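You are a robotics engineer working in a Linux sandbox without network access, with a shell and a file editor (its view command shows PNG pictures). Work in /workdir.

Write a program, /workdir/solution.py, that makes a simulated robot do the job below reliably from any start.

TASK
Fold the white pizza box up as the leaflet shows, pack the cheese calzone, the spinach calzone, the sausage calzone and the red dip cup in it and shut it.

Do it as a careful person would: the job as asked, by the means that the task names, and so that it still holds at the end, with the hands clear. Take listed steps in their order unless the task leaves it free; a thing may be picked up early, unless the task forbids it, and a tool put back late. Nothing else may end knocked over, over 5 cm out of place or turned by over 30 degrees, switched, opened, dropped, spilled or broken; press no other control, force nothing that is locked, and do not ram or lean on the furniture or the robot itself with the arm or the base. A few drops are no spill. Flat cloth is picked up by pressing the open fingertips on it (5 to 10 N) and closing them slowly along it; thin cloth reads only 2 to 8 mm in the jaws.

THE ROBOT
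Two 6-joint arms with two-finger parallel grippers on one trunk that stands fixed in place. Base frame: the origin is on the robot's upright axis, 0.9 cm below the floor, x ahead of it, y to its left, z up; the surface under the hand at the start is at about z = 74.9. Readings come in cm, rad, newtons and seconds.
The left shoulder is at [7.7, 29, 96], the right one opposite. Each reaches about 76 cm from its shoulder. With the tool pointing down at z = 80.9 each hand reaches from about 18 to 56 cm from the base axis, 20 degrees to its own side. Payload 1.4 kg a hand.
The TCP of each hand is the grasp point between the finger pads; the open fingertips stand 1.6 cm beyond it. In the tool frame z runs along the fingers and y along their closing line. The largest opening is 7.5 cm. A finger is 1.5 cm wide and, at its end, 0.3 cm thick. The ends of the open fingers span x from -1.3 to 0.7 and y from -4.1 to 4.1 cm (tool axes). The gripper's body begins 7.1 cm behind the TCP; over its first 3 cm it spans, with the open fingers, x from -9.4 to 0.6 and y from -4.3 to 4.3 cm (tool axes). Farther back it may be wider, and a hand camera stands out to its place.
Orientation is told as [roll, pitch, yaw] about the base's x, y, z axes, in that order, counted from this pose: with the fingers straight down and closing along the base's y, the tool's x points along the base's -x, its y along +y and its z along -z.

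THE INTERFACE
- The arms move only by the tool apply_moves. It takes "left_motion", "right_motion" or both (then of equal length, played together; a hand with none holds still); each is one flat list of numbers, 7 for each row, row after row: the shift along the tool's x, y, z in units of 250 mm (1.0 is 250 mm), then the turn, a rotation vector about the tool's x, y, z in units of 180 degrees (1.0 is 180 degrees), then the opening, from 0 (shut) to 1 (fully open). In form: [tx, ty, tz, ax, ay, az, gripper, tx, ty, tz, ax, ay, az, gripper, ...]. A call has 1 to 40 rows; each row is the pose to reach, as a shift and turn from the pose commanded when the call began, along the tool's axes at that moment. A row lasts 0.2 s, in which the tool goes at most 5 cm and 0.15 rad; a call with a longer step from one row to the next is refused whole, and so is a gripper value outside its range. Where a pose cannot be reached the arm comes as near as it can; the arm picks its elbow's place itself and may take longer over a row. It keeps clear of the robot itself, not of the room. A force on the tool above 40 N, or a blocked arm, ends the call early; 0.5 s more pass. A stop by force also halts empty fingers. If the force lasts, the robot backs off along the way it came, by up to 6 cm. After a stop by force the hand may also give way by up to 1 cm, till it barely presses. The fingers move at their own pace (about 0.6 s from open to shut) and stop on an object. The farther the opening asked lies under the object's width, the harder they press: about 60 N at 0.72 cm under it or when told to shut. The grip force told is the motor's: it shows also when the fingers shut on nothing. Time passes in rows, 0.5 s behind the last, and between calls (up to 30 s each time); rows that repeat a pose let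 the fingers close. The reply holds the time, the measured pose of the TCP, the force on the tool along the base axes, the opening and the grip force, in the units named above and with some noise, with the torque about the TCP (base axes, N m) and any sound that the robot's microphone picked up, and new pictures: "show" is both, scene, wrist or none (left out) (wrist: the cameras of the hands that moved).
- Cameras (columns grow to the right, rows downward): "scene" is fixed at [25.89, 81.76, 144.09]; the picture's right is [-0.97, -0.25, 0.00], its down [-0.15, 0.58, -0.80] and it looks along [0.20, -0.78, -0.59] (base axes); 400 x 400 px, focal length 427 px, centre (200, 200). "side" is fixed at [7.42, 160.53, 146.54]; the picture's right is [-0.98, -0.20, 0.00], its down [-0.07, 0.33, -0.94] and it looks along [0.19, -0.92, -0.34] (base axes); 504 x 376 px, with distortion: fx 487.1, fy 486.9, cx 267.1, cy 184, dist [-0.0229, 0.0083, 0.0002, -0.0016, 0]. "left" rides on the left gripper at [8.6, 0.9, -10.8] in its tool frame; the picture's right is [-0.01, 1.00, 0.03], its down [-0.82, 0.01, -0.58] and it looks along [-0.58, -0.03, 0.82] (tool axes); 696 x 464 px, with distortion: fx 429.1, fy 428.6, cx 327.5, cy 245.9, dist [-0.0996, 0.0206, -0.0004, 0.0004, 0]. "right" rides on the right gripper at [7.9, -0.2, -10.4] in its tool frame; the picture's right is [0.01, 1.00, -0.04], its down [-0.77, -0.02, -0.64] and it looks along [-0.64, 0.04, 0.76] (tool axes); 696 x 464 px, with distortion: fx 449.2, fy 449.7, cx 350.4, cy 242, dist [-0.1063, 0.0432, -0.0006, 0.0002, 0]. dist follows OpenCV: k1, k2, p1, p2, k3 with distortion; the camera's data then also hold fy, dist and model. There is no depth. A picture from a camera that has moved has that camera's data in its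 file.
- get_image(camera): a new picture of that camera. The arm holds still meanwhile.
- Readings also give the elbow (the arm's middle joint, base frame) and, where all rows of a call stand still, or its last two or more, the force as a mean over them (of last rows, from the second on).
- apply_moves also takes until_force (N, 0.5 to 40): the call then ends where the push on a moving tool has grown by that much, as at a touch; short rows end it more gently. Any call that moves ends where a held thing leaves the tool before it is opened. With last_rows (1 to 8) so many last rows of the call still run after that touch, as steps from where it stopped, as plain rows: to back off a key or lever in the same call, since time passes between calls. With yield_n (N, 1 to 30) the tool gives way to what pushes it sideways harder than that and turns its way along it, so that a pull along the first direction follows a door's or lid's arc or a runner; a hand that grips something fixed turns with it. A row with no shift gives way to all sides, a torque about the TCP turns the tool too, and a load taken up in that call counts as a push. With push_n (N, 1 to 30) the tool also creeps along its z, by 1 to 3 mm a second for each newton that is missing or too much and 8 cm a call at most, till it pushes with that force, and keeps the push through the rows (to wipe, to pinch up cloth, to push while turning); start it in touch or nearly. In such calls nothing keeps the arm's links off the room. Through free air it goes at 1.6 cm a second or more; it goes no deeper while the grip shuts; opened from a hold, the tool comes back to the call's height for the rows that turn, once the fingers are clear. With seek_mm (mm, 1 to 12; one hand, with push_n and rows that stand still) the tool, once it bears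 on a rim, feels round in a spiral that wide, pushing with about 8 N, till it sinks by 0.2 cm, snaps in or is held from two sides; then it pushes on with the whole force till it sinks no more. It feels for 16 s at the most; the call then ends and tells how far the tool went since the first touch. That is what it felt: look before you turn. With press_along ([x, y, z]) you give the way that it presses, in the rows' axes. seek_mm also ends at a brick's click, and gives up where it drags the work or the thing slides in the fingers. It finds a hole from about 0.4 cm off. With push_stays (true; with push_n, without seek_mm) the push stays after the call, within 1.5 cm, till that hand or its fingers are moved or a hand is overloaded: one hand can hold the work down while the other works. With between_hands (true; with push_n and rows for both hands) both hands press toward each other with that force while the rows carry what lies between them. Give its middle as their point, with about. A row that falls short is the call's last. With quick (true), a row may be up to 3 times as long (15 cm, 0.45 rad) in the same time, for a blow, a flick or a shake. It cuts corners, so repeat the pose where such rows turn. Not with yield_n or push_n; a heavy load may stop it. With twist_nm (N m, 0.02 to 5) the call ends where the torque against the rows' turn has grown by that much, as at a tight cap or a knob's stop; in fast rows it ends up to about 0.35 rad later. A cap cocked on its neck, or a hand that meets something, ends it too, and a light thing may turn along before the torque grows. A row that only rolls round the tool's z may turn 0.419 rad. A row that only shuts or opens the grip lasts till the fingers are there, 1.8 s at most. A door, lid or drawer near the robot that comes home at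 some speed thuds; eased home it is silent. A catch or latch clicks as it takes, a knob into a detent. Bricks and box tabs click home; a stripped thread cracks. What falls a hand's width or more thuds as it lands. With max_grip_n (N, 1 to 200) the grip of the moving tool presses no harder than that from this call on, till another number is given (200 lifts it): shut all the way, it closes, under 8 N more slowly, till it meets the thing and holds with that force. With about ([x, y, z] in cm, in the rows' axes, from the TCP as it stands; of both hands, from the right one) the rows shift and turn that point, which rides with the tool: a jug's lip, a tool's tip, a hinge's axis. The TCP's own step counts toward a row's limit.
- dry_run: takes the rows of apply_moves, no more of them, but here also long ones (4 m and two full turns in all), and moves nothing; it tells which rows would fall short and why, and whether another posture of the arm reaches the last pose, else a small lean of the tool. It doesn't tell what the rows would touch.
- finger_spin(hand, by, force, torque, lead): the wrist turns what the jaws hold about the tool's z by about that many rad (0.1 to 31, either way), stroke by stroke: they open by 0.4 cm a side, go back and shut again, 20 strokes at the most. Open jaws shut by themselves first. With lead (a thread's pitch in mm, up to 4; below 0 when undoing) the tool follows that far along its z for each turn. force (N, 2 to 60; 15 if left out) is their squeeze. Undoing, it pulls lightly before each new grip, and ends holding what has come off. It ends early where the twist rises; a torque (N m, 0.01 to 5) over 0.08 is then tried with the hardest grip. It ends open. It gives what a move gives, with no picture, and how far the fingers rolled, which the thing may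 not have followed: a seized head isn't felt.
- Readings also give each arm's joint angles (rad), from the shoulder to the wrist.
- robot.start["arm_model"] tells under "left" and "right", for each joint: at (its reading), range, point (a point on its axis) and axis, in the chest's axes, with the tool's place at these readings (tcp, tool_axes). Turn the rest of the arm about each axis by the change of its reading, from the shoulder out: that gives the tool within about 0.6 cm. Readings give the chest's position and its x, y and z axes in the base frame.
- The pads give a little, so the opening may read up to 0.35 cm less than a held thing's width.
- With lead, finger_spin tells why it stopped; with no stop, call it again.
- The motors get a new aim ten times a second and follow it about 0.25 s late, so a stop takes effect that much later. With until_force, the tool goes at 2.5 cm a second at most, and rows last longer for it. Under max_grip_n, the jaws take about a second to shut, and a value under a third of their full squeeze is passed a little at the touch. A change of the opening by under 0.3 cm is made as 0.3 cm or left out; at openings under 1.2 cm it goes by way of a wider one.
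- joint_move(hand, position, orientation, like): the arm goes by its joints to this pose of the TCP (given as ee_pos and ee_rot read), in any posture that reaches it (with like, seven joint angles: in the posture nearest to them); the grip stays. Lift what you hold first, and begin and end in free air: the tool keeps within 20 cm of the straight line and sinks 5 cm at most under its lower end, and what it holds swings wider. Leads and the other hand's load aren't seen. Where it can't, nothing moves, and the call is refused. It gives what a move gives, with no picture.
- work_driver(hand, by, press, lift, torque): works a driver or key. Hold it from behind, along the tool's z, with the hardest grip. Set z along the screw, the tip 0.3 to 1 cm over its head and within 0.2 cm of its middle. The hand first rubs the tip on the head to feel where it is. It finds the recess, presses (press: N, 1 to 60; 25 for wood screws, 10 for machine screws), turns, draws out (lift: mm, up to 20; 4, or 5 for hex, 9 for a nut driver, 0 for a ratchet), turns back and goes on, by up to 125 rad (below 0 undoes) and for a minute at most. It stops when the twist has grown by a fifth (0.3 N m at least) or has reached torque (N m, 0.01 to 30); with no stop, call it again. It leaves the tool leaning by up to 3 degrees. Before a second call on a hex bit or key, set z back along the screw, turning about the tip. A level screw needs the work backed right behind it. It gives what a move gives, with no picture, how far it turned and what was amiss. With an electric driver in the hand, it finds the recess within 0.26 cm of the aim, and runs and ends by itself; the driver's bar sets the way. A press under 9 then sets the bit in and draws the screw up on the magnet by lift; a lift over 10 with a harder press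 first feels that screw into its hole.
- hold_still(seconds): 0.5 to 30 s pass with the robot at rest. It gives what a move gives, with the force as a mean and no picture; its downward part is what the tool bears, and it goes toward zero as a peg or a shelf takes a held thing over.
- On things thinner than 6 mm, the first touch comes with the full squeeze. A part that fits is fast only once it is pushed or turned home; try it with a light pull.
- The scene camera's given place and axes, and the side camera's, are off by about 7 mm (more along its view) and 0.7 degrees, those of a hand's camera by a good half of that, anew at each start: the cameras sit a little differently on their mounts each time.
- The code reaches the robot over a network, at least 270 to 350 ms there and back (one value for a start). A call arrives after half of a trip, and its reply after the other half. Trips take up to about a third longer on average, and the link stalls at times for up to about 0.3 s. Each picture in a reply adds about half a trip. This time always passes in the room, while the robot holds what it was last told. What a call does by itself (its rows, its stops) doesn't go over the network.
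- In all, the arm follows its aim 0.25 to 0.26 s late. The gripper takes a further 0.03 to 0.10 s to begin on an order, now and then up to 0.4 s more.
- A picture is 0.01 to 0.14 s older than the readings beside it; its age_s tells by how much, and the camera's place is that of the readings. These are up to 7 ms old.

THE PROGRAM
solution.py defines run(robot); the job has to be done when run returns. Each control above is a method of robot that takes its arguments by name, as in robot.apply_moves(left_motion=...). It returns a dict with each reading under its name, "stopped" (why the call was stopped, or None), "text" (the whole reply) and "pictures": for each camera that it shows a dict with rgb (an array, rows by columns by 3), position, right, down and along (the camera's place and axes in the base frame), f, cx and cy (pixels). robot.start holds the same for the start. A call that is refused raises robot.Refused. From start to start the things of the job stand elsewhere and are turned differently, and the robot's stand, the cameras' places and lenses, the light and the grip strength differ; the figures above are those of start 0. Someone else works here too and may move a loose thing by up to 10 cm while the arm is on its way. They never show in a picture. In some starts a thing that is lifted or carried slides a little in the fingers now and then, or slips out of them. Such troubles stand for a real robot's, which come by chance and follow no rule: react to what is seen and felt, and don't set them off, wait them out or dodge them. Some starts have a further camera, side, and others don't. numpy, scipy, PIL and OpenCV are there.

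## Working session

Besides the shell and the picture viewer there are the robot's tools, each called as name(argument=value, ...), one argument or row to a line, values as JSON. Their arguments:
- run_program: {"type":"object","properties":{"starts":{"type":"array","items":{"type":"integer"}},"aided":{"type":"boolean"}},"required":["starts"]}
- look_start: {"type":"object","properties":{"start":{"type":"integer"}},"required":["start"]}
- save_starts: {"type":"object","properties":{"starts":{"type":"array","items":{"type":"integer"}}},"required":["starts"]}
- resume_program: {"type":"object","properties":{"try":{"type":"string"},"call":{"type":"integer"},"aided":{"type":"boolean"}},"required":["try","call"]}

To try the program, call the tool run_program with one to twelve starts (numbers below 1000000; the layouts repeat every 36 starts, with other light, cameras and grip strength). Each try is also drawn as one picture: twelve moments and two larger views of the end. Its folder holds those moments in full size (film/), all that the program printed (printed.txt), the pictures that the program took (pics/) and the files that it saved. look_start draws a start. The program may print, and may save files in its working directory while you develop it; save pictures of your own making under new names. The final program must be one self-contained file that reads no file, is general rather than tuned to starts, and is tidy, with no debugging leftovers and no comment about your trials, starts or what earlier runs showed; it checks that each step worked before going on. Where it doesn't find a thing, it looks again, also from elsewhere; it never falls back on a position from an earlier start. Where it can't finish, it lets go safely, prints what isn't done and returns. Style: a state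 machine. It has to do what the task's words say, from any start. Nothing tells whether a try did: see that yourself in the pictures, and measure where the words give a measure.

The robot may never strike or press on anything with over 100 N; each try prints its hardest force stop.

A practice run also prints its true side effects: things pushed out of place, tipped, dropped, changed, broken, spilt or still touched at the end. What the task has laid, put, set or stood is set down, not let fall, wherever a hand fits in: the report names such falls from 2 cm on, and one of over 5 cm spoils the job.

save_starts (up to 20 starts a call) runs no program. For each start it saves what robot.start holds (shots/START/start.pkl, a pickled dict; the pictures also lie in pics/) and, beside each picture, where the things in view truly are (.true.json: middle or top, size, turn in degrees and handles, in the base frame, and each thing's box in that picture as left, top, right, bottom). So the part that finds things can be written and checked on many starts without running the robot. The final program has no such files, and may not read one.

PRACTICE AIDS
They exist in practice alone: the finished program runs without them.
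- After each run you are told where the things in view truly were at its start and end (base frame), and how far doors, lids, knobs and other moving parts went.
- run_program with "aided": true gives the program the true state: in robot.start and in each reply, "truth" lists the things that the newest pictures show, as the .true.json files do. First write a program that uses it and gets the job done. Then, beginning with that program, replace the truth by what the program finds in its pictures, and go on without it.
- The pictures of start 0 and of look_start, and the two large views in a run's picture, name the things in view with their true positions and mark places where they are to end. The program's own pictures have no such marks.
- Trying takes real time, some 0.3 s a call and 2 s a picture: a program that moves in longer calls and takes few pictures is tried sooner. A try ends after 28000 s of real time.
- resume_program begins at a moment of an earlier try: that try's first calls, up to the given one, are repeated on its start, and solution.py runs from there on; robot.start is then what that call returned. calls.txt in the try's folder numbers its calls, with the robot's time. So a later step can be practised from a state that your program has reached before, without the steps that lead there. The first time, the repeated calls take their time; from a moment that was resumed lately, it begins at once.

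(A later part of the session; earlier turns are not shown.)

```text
truly, at the end (base frame, cm): white pizza box middle [47.9, 13.8, 74.3], turned -167.0 degrees; cheese calzone middle [53.7, 49.6, 75.2], turned -90.0 degrees; white pizza box inside top [47.9, 13.6, 74.5], turned -167.0 degrees; spinach calzone middle [75.0, -23.3, 75.2], turned -135.0 degrees; sausage calzone middle [39.8, 50.2, 75.2], turned 90.0 degrees; red dip cup middle [49.9, -36.9, 75.5], turned 29.0 degrees; white pizza box lid flap middle [56.5, -23.7, 74.8], turned to 12.5 degrees (shut 90.0, open 0.0); white pizza box lid middle [53.7, -11.7, 74.3], turned to 0.0 degrees (shut 90.0, open 0.0); white pizza box right lid wing middle [42.3, -14.7, 74.3], turned to 0.1 degrees (shut 90.0, open 0.0); white pizza box left lid wing middle [65.3, -9.4, 74.3], turned to 0.0 degrees (shut 90.0, open 0.0); white pizza box back wall middle [50.9, 0.8, 74.3], turned to 0.0 degrees (shut 90.0, open 0.0); white pizza box right back ear middle [38.4, -2.0, 74.3], turned to 0.1 degrees (shut 90.0, open 0.0); white pizza box inner wall middle [43.6, 32.5, 74.7], turned to 8.2 degrees (shut 90.0, open 0.0); white pizza box right front ear middle [32.5, 23.8, 74.3], turned to -0.0 degrees (shut 90.0, open 0.0); white pizza box left back ear middle [63.3, 3.7, 74.3], turned to 0.0 degrees (shut 90.0, open 0.0); white pizza box wall top middle [44.3, 29.7, 74.3], turned to -0.4 degrees (shut 90.0, open 0.0)
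truly, parts that move: white pizza box right front ear turns from 90 (shut) to 0 (open) degrees: -0 at the start, -0 to -0 on the way, -0 at the end; white pizza box front wall turns from 90 (shut) to 0 (open) degrees: -0 at the start, -0.1 to 0.1 on the way, 0 at the end; white pizza box wall top turns from 90 (shut) to 0 (open) degrees: -0 at the start, -0.4 to 7.1 on the way, -0.4 at the end; white pizza box right side turns from 90 (shut) to 0 (open) degrees: 0 at the start, 0 to 0.4 on the way, 0.1 at the end; white pizza box inner wall turns from 90 (shut) to 0 (open) degrees: 0 at the start, 0 to 28.4 on the way, 8.2 at the end; white pizza box left front ear turns from 90 (shut) to 0 (open) degrees: -0 at the start, -0 to -0 on the way, 0 at the end; white pizza box right lid wing turns from 90 (shut) to 0 (open) degrees: 0 at the start, 0 to 0.1 on the way, 0.1 at the end; white pizza box right back ear turns from 90 (shut) to 0 (open) degrees: 0 at the start, 0 to 0.1 on the way, 0.1 at the end
l [ 0.2  0.6 -0.6] r [-0.6 -0.   0.6] dump 18
[27] pinch side+ l (20, -1, 0, 36) 0.4 i[-1.6  0.2  0.2] w5.1 g4 o-0.1 4.62 peak 0.1 -0 side+=0 | 48.0 12.9 -167.0 
[37] pinch inner l (0, 1, 0, 36) 0.5 i[-1.7 -0.2  0.4] w5.03 g5 o-0.1 4.78 peak 28.4 7 inner=8 | 48.0 12.9 -167.0 
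wing+ no pinch
[47] pinch flap r (10, -1, -4, 36) 0.3 i[-2.4 -4.1 -0.1] w4.28 g4 o-0.4 4.04 peak 37.1 15 flap=12 | 47.9 13.8 -167.0 
calls 47 cpu 6.4

start 42: the program ran to its end; ended at 172 s after 52 calls; force stops 0; side effects: none; picture: runs/064_start42/film.png
truly, at the start (base frame, cm): white pizza box middle [43.3, -10.7, 73.7], turned 155.0 degrees; cheese calzone middle [39.5, 21.7, 74.5], turned 51.0 degrees; white pizza box inside top [43.2, -10.9, 73.8], turned 155.0 degrees; spinach calzone middle [45.3, -64.2, 74.5], turned 74.0 degrees; sausage calzone middle [55.2, 15.6, 74.5], turned -79.0 degrees; red dip cup middle [25.7, -58.2, 74.8], turned 47.0 degrees; white pizza box right lid wing middle [21.5, -29.9, 73.7], turned to 0.0 degrees (shut 90.0, open 0.0); white pizza box lid middle [32.4, -34.5, 73.7], turned to 0.0 degrees (shut 90.0, open 0.0); white pizza box right back ear middle [26.1, -17.4, 73.7], turned to 0.0 degrees (shut 90.0, open 0.0); white pizza box back wall middle [37.7, -22.8, 73.7], turned to -0.0 degrees (shut 90.0, open 0.0); white pizza box lid flap middle [27.3, -45.7, 73.7], turned to 0.0 degrees (shut 90.0, open 0.0); white pizza box left lid wing middle [43.0, -39.7, 73.7], turned to 0.0 degrees (shut 90.0, open 0.0); white pizza box left back ear middle [49.4, -28.1, 73.7], turned to 0.0 degrees (shut 90.0, open 0.0); white pizza box right side middle [31.6, -5.4, 73.7], turned to 0.0 degrees (shut 90.0, open 0.0); white pizza box right front ear middle [37.1, 6.7, 73.7], turned to -0.0 degrees (shut 90.0, open 0.0); white pizza box left side middle [54.9, -16.0, 73.7], turned to 0.0 degrees (shut 90.0, open 0.0)
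truly, at the end (base frame, cm): white pizza box middle [43.7, -10.9, 73.7], turned 156.0 degrees; cheese calzone middle [39.5, 21.7, 74.5], turned 51.0 degrees; white pizza box inside top [43.6, -11.0, 73.8], turned 156.0 degrees; spinach calzone middle [45.3, -64.2, 74.5], turned 74.0 degrees; sausage calzone middle [55.2, 15.6, 74.5], turned -79.0 degrees; red dip cup middle [25.7, -58.2, 74.8], turned 47.0 degrees; white pizza box lid flap middle [27.8, -45.8, 74.4], turned to 19.8 degrees (shut 90.0, open 0.0); white pizza box lid middle [32.9, -34.6, 73.7], turned to 0.0 degrees (shut 90.0, open 0.0); white pizza box left lid wing middle [43.5, -39.9, 73.7], turned to 0.1 degrees (shut 90.0, open 0.0); white pizza box right lid wing middle [22.0, -30.1, 73.7], turned to 0.0 degrees (shut 90.0, open 0.0); white pizza box back wall middle [38.2, -23.0, 73.7], turned to 0.0 degrees (shut 90.0, open 0.0); white pizza box left back ear middle [49.8, -28.2, 73.7], turned to 0.0 degrees (shut 90.0, open 0.0); white pizza box right back ear middle [26.6, -17.6, 74.1], turned to -0.0 degrees (shut 90.0, open 0.0); white pizza box left side middle [55.4, -16.2, 73.7], turned to 0.0 degrees (shut 90.0, open 0.0); white pizza box right side middle [32.1, -5.6, 74.1], turned to 10.2 degrees (shut 90.0, open 0.0); white pizza box right front ear middle [37.6, 6.5, 74.1], turned to -0.0 degrees (shut 90.0, open 0.0)
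truly, parts that move: white pizza box right lid wing turns from 90 (shut) to 0 (open) degrees: 0 at the start, 0 to 0 on the way, 0 at the end; white pizza box lid turns from 90 (shut) to 0 (open) degrees: 0 at the start, 0 to 0 on the way, 0 at the end; white pizza box right back ear turns from 90 (shut) to 0 (open) degrees: 0 at the start, 0 to 0 on the way, -0 at the end; white pizza box back wall turns from 90 (shut) to 0 (open) degrees: -0 at the start, -0 to -0 on the way, 0 at the end; white pizza box lid flap turns from 90 (shut) to 0 (open) degrees: 0 at the start, 0 to 46.7 on the way, 19.8 at the end; white pizza box left lid wing turns from 90 (shut) to 0 (open) degrees: 0 at the start, 0 to 0.1 on the way, 0.1 at the end; white pizza box left back ear turns from 90 (shut) to 0 (open) degrees: 0 at the start, 0 to 0 on the way, 0 at the end; white pizza box right side turns from 90 (shut) to 0 (open) degrees: 0 at the start, 0 to 34.7 on the way, 10.2 at the end
l [-0.1  0.2 -0.1] r [ 0.4 -0.2 -0.5] dump 17
[28] pinch side+ r (0, 1, 0, 36) 0.5 i[-1.8  0.1  0.2] w5.05 g3 o-0.3 4.9 peak 34.7 15 side+=10 | 43.8 -11.0 155.0 
[41] pinch inner l (-20, 1, 0, 46) 0.4 i[-2.   0.2  0.5] w4.97 g0 o-0.6 4.75 peak 39.0 18 inner=14 | 43.5 -11.5 155.0 
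wing+ no pinch
[52] pinch flap r (0, -1, 4, 46) 0.3 i[-2.6  4.1  0.1] w4.25 g4 o-0.7 3.95 peak 46.7 20 flap=20 | 43.7 -10.9 156.0 
calls 52 cpu 4.4

start 43: the program ran to its end; ended at 214 s after 63 calls; force stops 0; side effects: none; picture: runs/064_start43/film.png
truly, at the start (base frame, cm): white pizza box middle [44.5, 5.7, 73.8], turned 165.0 degrees; cheese calzone middle [34.0, 35.0, 74.7], turned 25.0 degrees; white pizza box inside top [44.4, 5.5, 74.0], turned 165.0 degrees; spinach calzone middle [49.7, 50.0, 74.7], turned -79.0 degrees; sausage calzone middle [58.2, -32.2, 74.7], turned 52.0 degrees; red dip cup middle [56.1, -42.5, 75.0], turned 37.0 degrees; white pizza box right front ear middle [35.6, 21.9, 73.8], turned to -0.0 degrees (shut 90.0, open 0.0); white pizza box right side middle [32.1, 9.1, 73.8], turned to 0.0 degrees (shut 90.0, open 0.0); white pizza box front wall middle [48.0, 18.6, 73.8], turned to -0.0 degrees (shut 90.0, open 0.0); white pizza box wall top middle [48.8, 21.4, 73.8], turned to -0.0 degrees (shut 90.0, open 0.0); white pizza box inner wall middle [49.6, 24.3, 73.8], turned to 0.0 degrees (shut 90.0, open 0.0); white pizza box lid flap middle [34.2, -31.4, 73.8], turned to 0.0 degrees (shut 90.0, open 0.0); white pizza box right back ear middle [28.6, -3.7, 73.8], turned to 0.0 degrees (shut 90.0, open 0.0); white pizza box left front ear middle [60.3, 15.1, 73.8], turned to -0.0 degrees (shut 90.0, open 0.0); white pizza box back wall middle [40.9, -7.1, 73.8], turned to -0.0 degrees (shut 90.0, open 0.0); white pizza box left side middle [56.8, 2.3, 73.8], turned to 0.0 degrees (shut 90.0, open 0.0)
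truly, at the end (base frame, cm): white pizza box middle [45.0, 6.3, 73.8], turned 166.0 degrees; cheese calzone middle [34.0, 35.0, 74.7], turned 25.0 degrees; white pizza box inside top [45.0, 6.2, 74.0], turned 166.0 degrees; spinach calzone middle [49.7, 50.0, 74.7], turned -79.0 degrees; sausage calzone middle [58.2, -32.2, 74.7], turned 52.0 degrees; red dip cup middle [56.1, -42.5, 75.0], turned 37.0 degrees; white pizza box lid flap middle [35.4, -30.9, 74.3], turned to 14.0 degrees (shut 90.0, open 0.0); white pizza box lid middle [38.5, -19.0, 73.8], turned to 0.0 degrees (shut 90.0, open 0.0); white pizza box right lid wing middle [26.9, -16.4, 73.8], turned to 0.0 degrees (shut 90.0, open 0.0); white pizza box left lid wing middle [49.8, -22.3, 73.8], turned to 0.1 degrees (shut 90.0, open 0.0); white pizza box back wall middle [41.7, -6.6, 73.8], turned to 0.0 degrees (shut 90.0, open 0.0); white pizza box right back ear middle [29.3, -3.3, 73.8], turned to 0.1 degrees (shut 90.0, open 0.0); white pizza box left back ear middle [54.1, -9.7, 73.8], turned to 0.0 degrees (shut 90.0, open 0.0); white pizza box right front ear middle [35.9, 22.4, 73.8], turned to 0.1 degrees (shut 90.0, open 0.0); white pizza box inner wall middle [49.8, 25.0, 74.1], turned to 7.0 degrees (shut 90.0, open 0.0); white pizza box wall top middle [49.1, 22.1, 73.8], turned to -0.4 degrees (shut 90.0, open 0.0)
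truly, parts that move: white pizza box right front ear turns from 90 (shut) to 0 (open) degrees: -0 at the start, -0 to 0.2 on the way, 0.1 at the end; white pizza box right side turns from 90 (shut) to 0 (open) degrees: 0 at the start, 0 to 0.8 on the way, 0.4 at the end; white pizza box front wall turns from 90 (shut) to 0 (open) degrees: -0 at the start, -0 to -0 on the way, 0 at the end; white pizza box wall top turns from 90 (shut) to 0 (open) degrees: -0 at the start, -0.4 to 7.6 on the way, -0.4 at the end; white pizza box inner wall turns from 90 (shut) to 0 (open) degrees: 0 at the start, 0 to 26.4 on the way, 7 at the end; white pizza box lid flap turns from 90 (shut) to 0 (open) degrees: 0 at the start, 0 to 37.9 on the way, 14 at the end; white pizza box right back ear turns from 90 (shut) to 0 (open) degrees: 0 at the start, 0 to 0.1 on the way, 0.1 at the end; white pizza box left front ear turns from 90 (shut) to 0 (open) degrees: -0 at the start, -0 to -0 on the way, 0 at the end
l [0.1 0.2 0. ] r [-0.8  0.  -0. ] dump 20
[29] pinch side+ r (-10, 1, 6, 36) 0.4 i[-1.6  5.9  0.1] w5.04 g3 o-0.1 4.68 peak 0.0 1 side+=0 | 44.8 5.6 164.0 
[42] pinch inner l (0, 1, 0, 36) 0.5 i[-1.6 -0.3  0.3] w4.99 g3 o0.0 4.81 peak 26.4 6 inner=7 | 44.7 5.6 164.0 
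[53] pinch wing+ r (0, 1, 0, 36) 0.4 i[-2.6 27.4 -0. ] w4.21 g6 o-0.7 3.77 peak -0.0 -0 wing+=-0 | 44.8 5.7 166.0 
[63] pinch flap r (0, -1, 0, 36) 0.4 i[-2.6 -0.1  0.2] w4.26 g6 o-0.5 4.08 peak 37.9 16 flap=14 | 45.0 6.3 166.0 
calls 63 cpu 5.9

start 46: the program ran to its end; ended at 138 s after 40 calls; force stops 0; side effects: none; picture: runs/064_start46/film.png
truly, at the start (base frame, cm): white pizza box middle [42.4, 15.9, 74.4], turned 144.0 degrees; cheese calzone middle [41.8, 49.5, 75.3], turned 107.0 degrees; white pizza box inside top [42.3, 15.8, 74.6], turned 144.0 degrees; spinach calzone middle [42.8, -36.3, 75.3], turned -169.0 degrees; sausage calzone middle [74.8, 34.9, 75.3], turned -80.0 degrees; red dip cup middle [58.1, -22.7, 75.6], turned -137.0 degrees; white pizza box right side middle [32.0, 23.5, 74.4], turned to 0.0 degrees (shut 90.0, open 0.0); white pizza box right front ear middle [39.8, 34.2, 74.4], turned to -0.0 degrees (shut 90.0, open 0.0); white pizza box front wall middle [50.2, 26.7, 74.4], turned to -0.0 degrees (shut 90.0, open 0.0); white pizza box wall top middle [51.9, 29.1, 74.4], turned to -0.0 degrees (shut 90.0, open 0.0); white pizza box right back ear middle [24.2, 12.7, 74.4], turned to 0.0 degrees (shut 90.0, open 0.0); white pizza box lid middle [27.0, -5.2, 74.4], turned to 0.0 degrees (shut 90.0, open 0.0); white pizza box inner wall middle [53.7, 31.5, 74.4], turned to 0.0 degrees (shut 90.0, open 0.0); white pizza box back wall middle [34.5, 5.2, 74.4], turned to -0.0 degrees (shut 90.0, open 0.0); white pizza box left lid wing middle [36.3, -12.4, 74.4], turned to 0.0 degrees (shut 90.0, open 0.0); white pizza box lid flap middle [19.7, -15.2, 74.4], turned to 0.0 degrees (shut 90.0,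 open 0.0)
truly, at the end (base frame, cm): white pizza box middle [42.0, 15.1, 74.4], turned 144.0 degrees; cheese calzone middle [41.8, 49.5, 75.3], turned 107.0 degrees; white pizza box inside top [41.9, 15.0, 74.6], turned 144.0 degrees; spinach calzone middle [42.8, -36.3, 75.3], turned -169.0 degrees; sausage calzone middle [74.8, 34.9, 75.3], turned -80.0 degrees; red dip cup middle [58.1, -22.7, 75.6], turned -137.0 degrees; white pizza box inner wall middle [53.3, 30.7, 75.0], turned to 12.1 degrees (shut 90.0, open 0.0); white pizza box wall top middle [51.6, 28.3, 74.4], turned to -0.3 degrees (shut 90.0, open 0.0); white pizza box front wall middle [49.8, 25.9, 74.4], turned to -0.0 degrees (shut 90.0, open 0.0); white pizza box right front ear middle [39.4, 33.4, 74.7], turned to 0.0 degrees (shut 90.0, open 0.0); white pizza box left front ear middle [60.2, 18.3, 74.4], turned to 0.0 degrees (shut 90.0, open 0.0); white pizza box right side middle [31.7, 22.6, 74.7], turned to 5.5 degrees (shut 90.0, open 0.0); white pizza box left side middle [52.4, 7.6, 74.4], turned to 0.0 degrees (shut 90.0, open 0.0); filling hopper middle [34.2, -64.0, 77.5], turned 76.0 degrees; yellow finger guard middle [41.0, -65.7, 77.4], turned 76.0 degrees; leaflet middle [69.8, 1.4, 87.6], turned -101.0 degrees
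truly, parts that move: white pizza box right side turns from 90 (shut) to 0 (open) degrees: 0 at the start, 0 to 5.5 on the way, 5.5 at the end; white pizza box right front ear turns from 90 (shut) to 0 (open) degrees: -0 at the start, -0 to -0 on the way, 0 at the end; white pizza box front wall turns from 90 (shut) to 0 (open) degrees: -0 at the start, -0.3 to -0 on the way, -0 at the end; white pizza box wall top turns from 90 (shut) to 0 (open) degrees: -0 at the start, -0.3 to 9.5 on the way, -0.3 at the end; white pizza box right back ear turns from 90 (shut) to 0 (open) degrees: 0 at the start, 0 to 0 on the way, 0 at the end; white pizza box lid turns from 90 (shut) to 0 (open) degrees: 0 at the start, 0 to 0 on the way, 0 at the end; white pizza box inner wall turns from 90 (shut) to 0 (open) degrees: 0 at the start, 0 to 34.9 on the way, 12.1 at the end; white pizza box back wall turns from 90 (shut) to 0 (open) degrees: -0 at the start, -0 to -0 on the way, 0 at the end
l [-0.   0.   0.6] r [-0.3 -0.3 -0.1] dump 19
[29] pinch side+ l (-10, 1, 0, 36) 0.5 i[-1.6  0.   0.1] w5.12 g4 o0.0 4.68 peak 5.3 6 side+=5 | 42.5 15.8 144.0 
[40] pinch inner l (0, 1, 0, 46) 0.5 i[-2.   0.3  0.5] w5.07 g5 o-0.4 4.76 peak 34.9 10 inner=12 | 42.0 15.1 144.0 
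wing+ no pinch
flap no pinch
calls 40 cpu 5.1

start 50: the program ran to its end; ended at 139 s after 37 calls; force stops 0; side effects: none; picture: runs/064_start50/film.png
truly, at the start (base frame, cm): white pizza box middle [30.9, 7.0, 74.5], turned -141.0 degrees; cheese calzone middle [47.7, 41.8, 75.4], turned -4.0 degrees; white pizza box inside top [31.0, 6.9, 74.6], turned -141.0 degrees; spinach calzone middle [32.7, 47.2, 75.4], turned -72.0 degrees; sausage calzone middle [60.7, -30.0, 75.4], turned -110.0 degrees; red dip cup middle [51.5, -45.1, 75.6], turned -151.0 degrees; white pizza box left front ear middle [32.5, 25.4, 74.5], turned to -0.0 degrees (shut 90.0, open 0.0); white pizza box left side middle [40.9, 15.1, 74.5], turned to 0.0 degrees (shut 90.0, open 0.0); white pizza box front wall middle [22.5, 17.4, 74.5], turned to -0.0 degrees (shut 90.0, open 0.0); white pizza box wall top middle [20.6, 19.7, 74.5], turned to -0.0 degrees (shut 90.0, open 0.0); white pizza box inner wall middle [18.8, 22.0, 74.5], turned to 0.0 degrees (shut 90.0, open 0.0); white pizza box left back ear middle [49.2, 4.7, 74.5], turned to 0.0 degrees (shut 90.0, open 0.0); filling hopper middle [48.3, -62.3, 77.6], turned 61.0 degrees; white pizza box right lid wing middle [38.3, -21.0, 74.5], turned to 0.0 degrees (shut 90.0, open 0.0); leaflet middle [67.9, 14.2, 87.6], turned -80.0 degrees; white pizza box back wall middle [39.3, -3.4, 74.5], turned to -0.0 degrees (shut 90.0, open 0.0)
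truly, at the end (base frame, cm): white pizza box middle [30.4, 8.1, 74.5], turned -140.0 degrees; cheese calzone middle [47.7, 41.8, 75.4], turned -4.0 degrees; white pizza box inside top [30.5, 8.0, 74.7], turned -140.0 degrees; spinach calzone middle [32.7, 47.2, 75.4], turned -72.0 degrees; sausage calzone middle [60.7, -30.0, 75.4], turned -110.0 degrees; red dip cup middle [51.5, -45.1, 75.6], turned -151.0 degrees; white pizza box lid flap middle [54.9, -21.5, 74.7], turned to 4.0 degrees (shut 90.0, open 0.0); white pizza box lid middle [47.1, -12.0, 74.5], turned to 0.0 degrees (shut 90.0, open 0.0); white pizza box right lid wing middle [38.2, -19.8, 74.5], turned to 0.1 degrees (shut 90.0, open 0.0); white pizza box left lid wing middle [56.4, -4.8, 74.5], turned to 0.1 degrees (shut 90.0, open 0.0); white pizza box back wall middle [38.9, -2.2, 74.5], turned to -0.0 degrees (shut 90.0, open 0.0); white pizza box left front ear middle [31.8, 26.5, 74.5], turned to 0.0 degrees (shut 90.0, open 0.0); white pizza box right back ear middle [29.0, -10.3, 74.5], turned to 0.0 degrees (shut 90.0, open 0.0); white pizza box inner wall middle [18.1, 22.9, 74.5], turned to 0.0 degrees (shut 90.0, open 0.0); white pizza box left back ear middle [48.7, 6.0, 74.5], turned to 0.0 degrees (shut 90.0, open 0.0); white pizza box wall top middle [20.0, 20.7, 74.5], turned to 0.0 degrees (shut 90.0, open 0.0)
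truly, parts that move: white pizza box left front ear turns from 90 (shut) to 0 (open) degrees: -0 at the start, -0 to -0 on the way, 0 at the end; white pizza box left side turns from 90 (shut) to 0 (open) degrees: 0 at the start, 0 to 0 on the way, 0 at the end; white pizza box front wall turns from 90 (shut) to 0 (open) degrees: -0 at the start, -0 to -0 on the way, -0 at the end; white pizza box wall top turns from 90 (shut) to 0 (open) degrees: -0 at the start, -0 to -0 on the way, 0 at the end; white pizza box inner wall turns from 90 (shut) to 0 (open) degrees: 0 at the start, 0 to 0 on the way, 0 at the end; white pizza box left back ear turns from 90 (shut) to 0 (open) degrees: 0 at the start, 0 to 0 on the way, 0 at the end; white pizza box right lid wing turns from 90 (shut) to 0 (open) degrees: 0 at the start, 0 to 0.7 on the way, 0.1 at the end; white pizza box back wall turns from 90 (shut) to 0 (open) degrees: -0 at the start, -0 to -0 on the way, -0 at the end
l [-0.3  0.2  0.1] r [ 0.8 -0.4  0. ] dump 19
side+ no pinch
inner no pinch
[28] pinch wing+ r (30, -1, 0, 36) 0.1 i[-2.4 27.4  0. ] w4.09 g14 o-0.5 3.81 peak 0.0 -0 wing+=0 | 31.0 7.2 -140.0 
[37] pinch flap r (10, -1, -4, 36) 0.3 i[-2.7 -3.8 -0. ] w4.2 g0 o-0.8 3.84 peak 3.0 14 flap=4 | 30.4 8.1 -140.0 
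calls 37 cpu 5.6

start 57: the program ran to its end; ended at 207 s after 61 calls; force stops 0; side effects: none; picture: runs/064_start57/film.png
truly, at the start (base frame, cm): white pizza box middle [49.9, 4.8, 74.5], turned 153.0 degrees; cheese calzone middle [71.8, 36.2, 75.4], turned -106.0 degrees; white pizza box inside top [49.8, 4.6, 74.7], turned 153.0 degrees; spinach calzone middle [31.7, -42.6, 75.4], turned 174.0 degrees; sausage calzone middle [46.0, 39.8, 75.4], turned -56.0 degrees; red dip cup middle [57.3, -47.8, 75.7], turned 101.0 degrees; white pizza box right lid wing middle [27.3, -13.4, 74.5], turned to 0.0 degrees (shut 90.0, open 0.0); white pizza box right side middle [38.5, 10.7, 74.5], turned to 0.0 degrees (shut 90.0, open 0.0); white pizza box lid middle [37.9, -18.4, 74.5], turned to 0.0 degrees (shut 90.0, open 0.0); white pizza box right front ear middle [44.6, 22.4, 74.5], turned to -0.0 degrees (shut 90.0, open 0.0); white pizza box right back ear middle [32.5, -1.1, 74.5], turned to 0.0 degrees (shut 90.0, open 0.0); white pizza box back wall middle [43.8, -7.1, 74.5], turned to -0.0 degrees (shut 90.0, open 0.0); white pizza box lid flap middle [32.3, -29.4, 74.5], turned to 0.0 degrees (shut 90.0, open 0.0); white pizza box front wall middle [56.0, 16.6, 74.5], turned to -0.0 degrees (shut 90.0, open 0.0); white pizza box left lid wing middle [48.3, -24.2, 74.5], turned to 0.0 degrees (shut 90.0, open 0.0); white pizza box wall top middle [57.4, 19.3, 74.5], turned to -0.0 degrees (shut 90.0, open 0.0)
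truly, at the end (base frame, cm): white pizza box middle [50.9, 4.4, 74.5], turned 154.0 degrees; cheese calzone middle [71.8, 36.2, 75.4], turned -106.0 degrees; white pizza box inside top [50.8, 4.3, 74.7], turned 154.0 degrees; spinach calzone middle [31.7, -42.6, 75.4], turned 174.0 degrees; sausage calzone middle [46.0, 39.8, 75.4], turned -56.0 degrees; red dip cup middle [57.3, -47.8, 75.7], turned 101.0 degrees; white pizza box lid flap middle [34.2, -30.2, 75.0], turned to 13.2 degrees (shut 90.0, open 0.0); white pizza box lid middle [39.6, -19.1, 74.5], turned to 0.0 degrees (shut 90.0, open 0.0); white pizza box right lid wing middle [28.7, -14.3, 74.5], turned to 0.1 degrees (shut 90.0, open 0.0); white pizza box left lid wing middle [50.1, -24.5, 74.5], turned to 0.0 degrees (shut 90.0, open 0.0); white pizza box back wall middle [45.1, -7.6, 74.5], turned to 0.0 degrees (shut 90.0, open 0.0); white pizza box right back ear middle [33.6, -2.0, 74.5], turned to 0.0 degrees (shut 90.0, open 0.0); white pizza box left back ear middle [56.7, -13.0, 74.5], turned to 0.0 degrees (shut 90.0, open 0.0); white pizza box right front ear middle [45.0, 21.9, 74.5], turned to 0.0 degrees (shut 90.0, open 0.0); white pizza box right side middle [39.3, 10.0, 74.5], turned to 0.0 degrees (shut 90.0, open 0.0); white pizza box left side middle [62.4, -1.1, 74.5], turned to 0.0 degrees (shut 90.0, open 0.0)
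truly, parts that move: white pizza box right lid wing turns from 90 (shut) to 0 (open) degrees: 0 at the start, 0 to 0.8 on the way, 0.1 at the end; white pizza box right side turns from 90 (shut) to 0 (open) degrees: 0 at the start, 0 to 0 on the way, 0 at the end; white pizza box lid turns from 90 (shut) to 0 (open) degrees: 0 at the start, 0 to 0 on the way, 0 at the end; white pizza box right front ear turns from 90 (shut) to 0 (open) degrees: -0 at the start, -0 to -0 on the way, 0 at the end; white pizza box right back ear turns from 90 (shut) to 0 (open) degrees: 0 at the start, 0 to 0 on the way, 0 at the end; white pizza box back wall turns from 90 (shut) to 0 (open) degrees: -0 at the start, -0 to -0 on the way, 0 at the end; white pizza box lid flap turns from 90 (shut) to 0 (open) degrees: 0 at the start, 0 to 36.6 on the way, 13.2 at the end; white pizza box front wall turns from 90 (shut) to 0 (open) degrees: -0 at the start, -0 to -0 on the way, 0 at the end
l [ 0.3  0.4 -0.1] r [ 0.5  0.5 -0.2] dump 18
[28] pinch side+ r (-20, 1, 3, 36) 0.4 i[-1.8  3.   0. ] w4.98 g1 o-0.5 4.64 peak 0.0 1 side+=0 | 50.5 4.4 152.0 
[40] pinch inner l (-20, 1, 0, 46) 0.4 i[-1.8  0.   0.3] w4.94 g1 o-0.2 4.56 peak 0.2 -0 inner=0 | 50.1 4.0 153.0 
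[51] pinch wing+ r (0, 1, 0, 36) 0.4 i[-2.8 27.5 -0. ] w4.14 g1 o-1.2 3.76 peak 0.0 -1 wing+=0 | 50.6 3.9 154.0 
[61] pinch flap r (0, -1, 0, 36) 0.4 i[-2.5 -0.2  0.2] w4.29 g8 o-0.5 4.1 peak 36.6 17 flap=13 | 50.9 4.4 154.0 
calls 61 cpu 6.0

start 63: the program ran to its end; ended at 151 s after 43 calls; force stops 0; side effects: none; picture: runs/064_start63/film.png
truly, at the start (base frame, cm): white pizza box middle [46.2, 2.9, 74.7], turned 33.0 degrees; cheese calzone middle [74.2, 37.8, 75.6], turned -131.0 degrees; white pizza box inside top [46.1, 3.1, 74.8], turned 33.0 degrees; spinach calzone middle [55.2, -37.7, 75.6], turned -88.0 degrees; sausage calzone middle [44.4, 44.4, 75.6], turned 161.0 degrees; red dip cup middle [37.9, -24.6, 75.8], turned 19.0 degrees; white pizza box left lid wing middle [21.9, 18.7, 74.7], turned to 0.0 degrees (shut 90.0, open 0.0); white pizza box lid middle [32.0, 24.9, 74.7], turned to 0.0 degrees (shut 90.0, open 0.0); white pizza box left back ear middle [28.3, 7.1, 74.7], turned to 0.0 degrees (shut 90.0, open 0.0); white pizza box back wall middle [39.0, 14.1, 74.7], turned to -0.0 degrees (shut 90.0, open 0.0); white pizza box lid flap middle [25.3, 35.2, 74.7], turned to 0.0 degrees (shut 90.0, open 0.0); white pizza box right lid wing middle [41.7, 31.6, 74.7], turned to 0.0 degrees (shut 90.0, open 0.0); white pizza box right back ear middle [49.7, 21.0, 74.7], turned to 0.0 degrees (shut 90.0, open 0.0); white pizza box left side middle [35.5, -4.0, 74.7], turned to 0.0 degrees (shut 90.0, open 0.0); white pizza box right side middle [57.0, 9.9, 74.7], turned to -0.0 degrees (shut 90.0, open 0.0); white pizza box left front ear middle [42.7, -15.2, 74.7], turned to 0.0 degrees (shut 90.0, open 0.0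)
truly, at the end (base frame, cm): white pizza box middle [46.3, 3.8, 74.7], turned 34.0 degrees; cheese calzone middle [74.2, 37.8, 75.6], turned -131.0 degrees; white pizza box inside top [46.3, 3.9, 74.8], turned 34.0 degrees; spinach calzone middle [55.2, -37.7, 75.6], turned -88.0 degrees; sausage calzone middle [44.4, 44.4, 75.6], turned 161.0 degrees; red dip cup middle [37.9, -24.6, 75.8], turned 19.0 degrees; white pizza box inner wall middle [57.0, -12.2, 75.3], turned to 13.0 degrees (shut 90.0, open 0.0); white pizza box wall top middle [55.4, -9.8, 74.7], turned to 0.2 degrees (shut 90.0, open 0.0); white pizza box front wall middle [53.7, -7.3, 74.7], turned to -0.0 degrees (shut 90.0, open 0.0); white pizza box right front ear middle [64.4, -0.1, 74.7], turned to 0.0 degrees (shut 90.0, open 0.0); white pizza box left front ear middle [43.1, -14.3, 75.2], turned to -0.0 degrees (shut 90.0, open 0.0); white pizza box lid flap middle [25.0, 35.8, 74.7], turned to 0.0 degrees (shut 90.0, open 0.0); white pizza box right side middle [57.0, 10.9, 74.7], turned to 0.0 degrees (shut 90.0, open 0.0); white pizza box left side middle [35.7, -3.3, 75.2], turned to 10.9 degrees (shut 90.0, open 0.0); white pizza box right lid wing middle [41.5, 32.4, 74.7], turned to 0.0 degrees (shut 90.0, open 0.0); white pizza box lid middle [31.9, 25.5, 74.7], turned to 0.0 degrees (shut 90.0, open 0.0)
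truly, parts that move: white pizza box left lid wing turns from 90 (shut) to 0 (open) degrees: 0 at the start, 0 to 0 on the way, -0 at the end; white pizza box lid turns from 90 (shut) to 0 (open) degrees: 0 at the start, 0 to 0 on the way, 0 at the end; white pizza box left back ear turns from 90 (shut) to 0 (open) degrees: 0 at the start, 0 to 0.1 on the way, 0.1 at the end; white pizza box back wall turns from 90 (shut) to 0 (open) degrees: -0 at the start, -0 to -0 on the way, -0 at the end; white pizza box lid flap turns from 90 (shut) to 0 (open) degrees: 0 at the start, 0 to 0 on the way, 0 at the end; white pizza box right lid wing turns from 90 (shut) to 0 (open) degrees: 0 at the start, 0 to 0 on the way, 0 at the end; white pizza box right back ear turns from 90 (shut) to 0 (open) degrees: 0 at the start, 0 to 0 on the way, 0 at the end; white pizza box left side turns from 90 (shut) to 0 (open) degrees: 0 at the start, 0 to 34.8 on the way, 10.9 at the end
l [ 0.1 -0.5 -0.6] r [-0.3 -0.3 -0.2] dump 18
[30] pinch side- l (10, -1, 0, 36) 0.5 i[-1.8 -0.   0.2] w5.12 g3 o-0.3 4.84 peak 34.8 14 side-=11 | 46.7 3.4 34.0 
[43] pinch inner r (20, -1, 0, 46) 0.4 i[-1.8 -0.1  0.2] w4.99 g2 o-0.2 4.77 peak 36.8 13 inner=13 | 46.3 3.8 34.0 
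wing- no pinch
flap no pinch
calls 43 cpu 5.3

start 65: the program ran to its end; ended at 198 s after 61 calls; force stops 0; side effects: none; picture: runs/064_start65/film.png
truly, at the start (base frame, cm): white pizza box middle [45.3, 1.0, 74.0], turned 174.0 degrees; cheese calzone middle [46.8, 27.3, 74.9], turned -25.0 degrees; white pizza box inside top [45.3, 0.8, 74.1], turned 174.0 degrees; spinach calzone middle [67.3, 27.2, 74.9], turned -26.0 degrees; sausage calzone middle [58.1, -41.2, 74.9], turned 1.0 degrees; red dip cup middle [43.9, -43.1, 75.1], turned 96.0 degrees; white pizza box right back ear middle [31.2, -10.8, 74.0], turned to 0.0 degrees (shut 90.0, open 0.0); white pizza box right lid wing middle [30.7, -24.1, 74.0], turned to 0.0 degrees (shut 90.0, open 0.0); white pizza box back wall middle [43.9, -12.3, 74.0], turned to -0.0 degrees (shut 90.0, open 0.0); white pizza box lid middle [42.5, -25.0, 74.0], turned to 0.0 degrees (shut 90.0, open 0.0); white pizza box right side middle [32.6, 2.3, 74.0], turned to 0.0 degrees (shut 90.0, open 0.0); white pizza box lid flap middle [41.2, -37.3, 74.0], turned to 0.0 degrees (shut 90.0, open 0.0); white pizza box left lid wing middle [54.2, -26.7, 74.0], turned to 0.0 degrees (shut 90.0, open 0.0); white pizza box right front ear middle [34.0, 15.5, 74.0], turned to -0.0 degrees (shut 90.0, open 0.0); white pizza box left back ear middle [56.6, -13.6, 74.0], turned to 0.0 degrees (shut 90.0, open 0.0); white pizza box inner wall middle [47.4, 20.1, 74.0], turned to 0.0 degrees (shut 90.0, open 0.0)
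truly, at the end (base frame, cm): white pizza box middle [46.1, 1.2, 74.0], turned 175.0 degrees; cheese calzone middle [46.8, 27.3, 74.9], turned -25.0 degrees; white pizza box inside top [46.1, 1.0, 74.1], turned 175.0 degrees; spinach calzone middle [67.3, 27.2, 74.9], turned -26.0 degrees; sausage calzone middle [58.1, -41.2, 74.9], turned 1.0 degrees; red dip cup middle [45.1, -44.5, 75.1], turned 93.0 degrees; white pizza box lid flap middle [42.6, -37.0, 74.7], turned to 19.2 degrees (shut 90.0, open 0.0); white pizza box lid middle [43.7, -24.8, 74.0], turned to 0.0 degrees (shut 90.0, open 0.0); white pizza box right lid wing middle [31.9, -24.1, 74.0], turned to 0.1 degrees (shut 90.0, open 0.0); white pizza box left lid wing middle [55.5, -26.3, 74.0], turned to 0.0 degrees (shut 90.0, open 0.0); white pizza box back wall middle [44.9, -12.1, 74.0], turned to 0.0 degrees (shut 90.0, open 0.0); white pizza box right back ear middle [32.2, -10.8, 74.0], turned to 0.0 degrees (shut 90.0, open 0.0); white pizza box left back ear middle [57.7, -13.2, 74.0], turned to 0.0 degrees (shut 90.0, open 0.0); white pizza box right front ear middle [34.6, 15.6, 74.0], turned to 0.0 degrees (shut 90.0, open 0.0); white pizza box inner wall middle [47.9, 20.4, 74.0], turned to 0.6 degrees (shut 90.0, open 0.0); white pizza box wall top middle [47.7, 17.4, 74.0], turned to -0.3 degrees (shut 90.0, open 0.0)
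truly, parts that move: white pizza box right back ear turns from 90 (shut) to 0 (open) degrees: 0 at the start, 0 to 0 on the way, 0 at the end; white pizza box right lid wing turns from 90 (shut) to 0 (open) degrees: 0 at the start, 0 to 1.3 on the way, 0.1 at the end; white pizza box back wall turns from 90 (shut) to 0 (open) degrees: -0 at the start, -0 to -0 on the way, 0 at the end; white pizza box lid turns from 90 (shut) to 0 (open) degrees: 0 at the start, 0 to 0 on the way, 0 at the end; white pizza box right side turns from 90 (shut) to 0 (open) degrees: 0 at the start, 0 to 1.2 on the way, 0 at the end; white pizza box lid flap turns from 90 (shut) to 0 (open) degrees: 0 at the start, 0 to 45.7 on the way, 19.2 at the end; white pizza box left lid wing turns from 90 (shut) to 0 (open) degrees: 0 at the start, 0 to 0 on the way, 0 at the end; white pizza box right front ear turns from 90 (shut) to 0 (open) degrees: -0 at the start, -0 to -0 on the way, 0 at the end
l [-0.5  0.2  0.7] r [ 0.5  0.2 -0.9] dump 18
[28] pinch side+ r (-20, 1, 0, 36) 0.4 i[-1.7 -0.  -0.1] w5.07 g3 o0.0 4.73 peak -0.0 1 side+=0 | 45.8 0.9 173.0 
[38] pinch inner l (-10, 1, 0, 46) 0.5 i[-2.  -0.   0.2] w5.04 g4 o-0.2 4.55 peak 0.6 -0 inner=1 | 45.8 0.5 173.0 
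[49] pinch wing+ r (0, 1, 0, 36) 0.4 i[-2.6 27.5  0.1] w4.21 g6 o-0.6 3.74 peak 0.0 -0 wing+=0 | 46.2 0.5 174.0 
[61] pinch flap r (0, -1, 0, 46) 0.4 i[-2.7  0.2  0.1] w4.24 g4 o-0.8 4.08 peak 45.7 21 flap=19 | 46.1 1.2 175.0 
calls 61 cpu 6.1

start 70: the program ran to its end; ended at 127 s after 32 calls; force stops 0; side effects: none; picture: runs/064_start70/film.png
truly, at the start (base frame, cm): white pizza box middle [39.4, 1.6, 74.2], turned 135.0 degrees; cheese calzone middle [51.9, -46.7, 75.1], turned -125.0 degrees; white pizza box inside top [39.2, 1.5, 74.4], turned 135.0 degrees; spinach calzone middle [63.8, 32.5, 75.1], turned 82.0 degrees; sausage calzone middle [34.7, 33.8, 75.1], turned 112.0 degrees; red dip cup middle [32.5, -42.9, 75.4], turned 46.0 degrees; white pizza box right side middle [30.3, 10.6, 74.2], turned to 0.0 degrees (shut 90.0, open 0.0); white pizza box right back ear middle [20.9, 1.3, 74.2], turned to 0.0 degrees (shut 90.0, open 0.0); filling hopper middle [43.6, -73.5, 77.3], turned 96.0 degrees; white pizza box back wall middle [29.9, -7.8, 74.2], turned to -0.0 degrees (shut 90.0, open 0.0); white pizza box right front ear middle [39.7, 20.0, 74.2], turned to 0.0 degrees (shut 90.0, open 0.0); white pizza box right lid wing middle [12.3, -8.8, 74.2], turned to 0.0 degrees (shut 90.0, open 0.0); white pizza box front wall middle [48.8, 11.0, 74.2], turned to -0.0 degrees (shut 90.0, open 0.0); white pizza box left lid wing middle [29.0, -25.5, 74.2], turned to 0.0 degrees (shut 90.0, open 0.0); yellow finger guard middle [54.7, -74.4, 77.2], turned 83.0 degrees; white pizza box lid middle [20.9, -16.9, 74.2], turned to 0.0 degrees (shut 90.0, open 0.0)
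truly, at the end (base frame, cm): white pizza box middle [39.8, 0.6, 74.2], turned 134.0 degrees; cheese calzone middle [51.9, -46.7, 75.1], turned -125.0 degrees; white pizza box inside top [39.7, 0.5, 74.4], turned 134.0 degrees; spinach calzone middle [63.8, 32.5, 75.1], turned 82.0 degrees; sausage calzone middle [34.7, 33.8, 75.1], turned 112.0 degrees; red dip cup middle [32.5, -42.9, 75.4], turned 46.0 degrees; white pizza box left lid wing middle [28.8, -26.2, 74.2], turned to 0.0 degrees (shut 90.0, open 0.0); white pizza box lid flap middle [12.0, -25.9, 74.2], turned to 0.0 degrees (shut 90.0, open 0.0); white pizza box lid middle [20.9, -17.4, 74.2], turned to 0.0 degrees (shut 90.0, open 0.0); white pizza box right front ear middle [40.6, 19.1, 74.2], turned to 0.1 degrees (shut 90.0, open 0.0); white pizza box left back ear middle [39.1, -17.8, 74.2], turned to 0.0 degrees (shut 90.0, open 0.0); filling hopper middle [43.6, -73.5, 77.3], turned 96.0 degrees; white pizza box right side middle [31.0, 9.9, 74.2], turned to 0.0 degrees (shut 90.0, open 0.0)
truly, parts that move: white pizza box right side turns from 90 (shut) to 0 (open) degrees: 0 at the start, 0 to 0 on the way, 0 at the end; white pizza box right back ear turns from 90 (shut) to 0 (open) degrees: 0 at the start, 0 to 0 on the way, 0 at the end; white pizza box back wall turns from 90 (shut) to 0 (open) degrees: -0 at the start, -0 to -0 on the way, -0 at the end; white pizza box right front ear turns from 90 (shut) to 0 (open) degrees: 0 at the start, 0 to 0.1 on the way, 0.1 at the end; white pizza box right lid wing turns from 90 (shut) to 0 (open) degrees: 0 at the start, 0 to 0 on the way, -0 at the end; white pizza box front wall turns from 90 (shut) to 0 (open) degrees: -0 at the start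, -0 to -0 on the way, 0 at the end; white pizza box left lid wing turns from 90 (shut) to 0 (open) degrees: 0 at the start, 0 to 0 on the way, 0 at the end; white pizza box lid turns from 90 (shut) to 0 (open) degrees: 0 at the start, 0 to 0 on the way, 0 at the end
  look 3 left 26 0.54 [ 2.94 -1.77 -1.56]
  look 4 left 22 0.63 [-0.18 -0.75 -3.34]
  look 5 left -14 0.41 [0.19 0.56 0.92]
  look 6 left -23 0.27 [ 0.35 -0.02  0.05]
  look 7 left 6 0.41 [1.   0.92 0.24]
  look 8 left 6 0.52 [-1.18  1.16 -0.63]
  look 9 left 9 0.67 [-1.2  -0.71  0.2 ]
  look 11 left 5 0.53 [ 0.16 -0.49  0.23]
l [ 0.   0.1 -0.5]   look 14 right -10 0.41 [-1.04 -0.26  1.43]
  look 15 right 15 0.63 [ 0.8  -0.01 -0.9 ]
  look 16 right -10 0.44 [1.01 0.12 1.09]
  look 17 right -19 0.31 [ 0.43 -0.14  0.67]
  look 18 right -7 0.4 [ 0.69 -0.27  0.08]
  look 19 right -10 0.29 [0. 0. 0.]
r [-0.5 -0.2  0.1] dump 20
side- no pinch
inner no pinch
  look 21 right 12 0.69 [ 1.27 -0.08  0.32]
[29] pinch wing- r (-20, 1, 0, 36) 0.3 i[ -2.5 -26.8  -1.7] w4.09 g0 o-0.4 3.72 peak 0.0 19 | 39.8 0.6 134.0 
flap left arm: the pose is out of its range [-0.35  1.32  0.24  1.58  0.07  0.43]
calls 32 cpu 5.9

start 71: the program ran to its end; ended at 41 s after 10 calls; force stops 0; side effects: none; picture: runs/064_start71/film.png
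truly, at the start (base frame, cm): white pizza box middle [51.0, 15.6, 74.6], turned 176.0 degrees; cheese calzone middle [45.9, 46.6, 75.4], turned 45.0 degrees; white pizza box inside top [51.0, 15.4, 74.7], turned 176.0 degrees; spinach calzone middle [70.9, 42.2, 75.4], turned 132.0 degrees; sausage calzone middle [42.7, -33.0, 75.4], turned -145.0 degrees; red dip cup middle [52.8, -47.5, 75.7], turned 81.0 degrees; white pizza box right side middle [38.2, 16.5, 74.6], turned to 0.0 degrees (shut 90.0, open 0.0); white pizza box right front ear middle [39.2, 29.7, 74.6], turned to -0.0 degrees (shut 90.0, open 0.0); white pizza box right back ear middle [37.3, 3.3, 74.6], turned to 0.0 degrees (shut 90.0, open 0.0); white pizza box front wall middle [51.9, 28.9, 74.6], turned to -0.0 degrees (shut 90.0, open 0.0); white pizza box back wall middle [50.1, 2.3, 74.6], turned to -0.0 degrees (shut 90.0, open 0.0); white pizza box lid flap middle [48.4, -22.8, 74.6], turned to 0.0 degrees (shut 90.0, open 0.0); white pizza box wall top middle [52.1, 31.9, 74.6], turned to -0.0 degrees (shut 90.0, open 0.0); white pizza box inner wall middle [52.3, 34.8, 74.6], turned to 0.0 degrees (shut 90.0, open 0.0); white pizza box right lid wing middle [37.4, -10.0, 74.6], turned to 0.0 degrees (shut 90.0, open 0.0); white pizza box lid middle [49.2, -10.5, 74.6], turned to 0.0 degrees (shut 90.0, open 0.0)
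truly, at the end (base frame, cm): white pizza box middle [51.0, 15.6, 74.6], turned 176.0 degrees; cheese calzone middle [45.9, 46.6, 75.4], turned 45.0 degrees; white pizza box inside top [51.0, 15.4, 74.7], turned 176.0 degrees; spinach calzone middle [70.9, 42.2, 75.4], turned 132.0 degrees; sausage calzone middle [42.7, -33.0, 75.4], turned -145.0 degrees; red dip cup middle [52.8, -47.5, 75.7], turned 81.0 degrees; white pizza box right front ear middle [39.2, 29.7, 74.6], turned to -0.0 degrees (shut 90.0, open 0.0); white pizza box inner wall middle [52.3, 34.8, 74.6], turned to 0.0 degrees (shut 90.0, open 0.0); white pizza box wall top middle [52.1, 31.9, 74.6], turned to -0.0 degrees (shut 90.0, open 0.0); white pizza box front wall middle [51.9, 28.9, 74.6], turned to -0.0 degrees (shut 90.0, open 0.0); white pizza box right side middle [38.2, 16.5, 74.6], turned to 0.0 degrees (shut 90.0, open 0.0); white pizza box lid flap middle [48.4, -22.8, 74.6], turned to 0.0 degrees (shut 90.0, open 0.0); white pizza box right lid wing middle [37.4, -10.0, 74.6], turned to 0.0 degrees (shut 90.0, open 0.0)
truly, parts that move: white pizza box right side turns from 90 (shut) to 0 (open) degrees: 0 at the start, 0 to 0 on the way, 0 at the end; white pizza box right front ear turns from 90 (shut) to 0 (open) degrees: -0 at the start, -0 to -0 on the way, -0 at the end; white pizza box right back ear turns from 90 (shut) to 0 (open) degrees: 0 at the start, 0 to 0 on the way, 0 at the end; white pizza box front wall turns from 90 (shut) to 0 (open) degrees: -0 at the start, -0 to -0 on the way, -0 at the end; white pizza box back wall turns from 90 (shut) to 0 (open) degrees: -0 at the start, -0 to -0 on the way, -0 at the end; white pizza box lid flap turns from 90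 (shut) to 0 (open) degrees: 0 at the start, 0 to 0 on the way, 0 at the end; white pizza box wall top turns from 90 (shut) to 0 (open) degrees: -0 at the start, -0 to -0 on the way, -0 at the end; white pizza box inner wall turns from 90 (shut) to 0 (open) degrees: 0 at the start, 0 to 0 on the way, 0 at the end
l [ 0.3  0.  -0.4] Traceback (most recent call last):
  File "solution.py", line 1426, in run
    main(r)
  File "solution.py", line 1377, in main
    A.go(W.B @ opts[i][1][0], 7.5, show='wrist'); W.study(); shots += W.fresh
  File "solution.py", line 851, in go
    raise Fault(f"{self.name} arm: the pose is out of its range {end.round(2)}")
<run_path>.Fault: right arm: the pose is out of its range [ 0.63  1.18  0.38  1.63  0.01 -1.66]
calls 10 cpu 3.1
```

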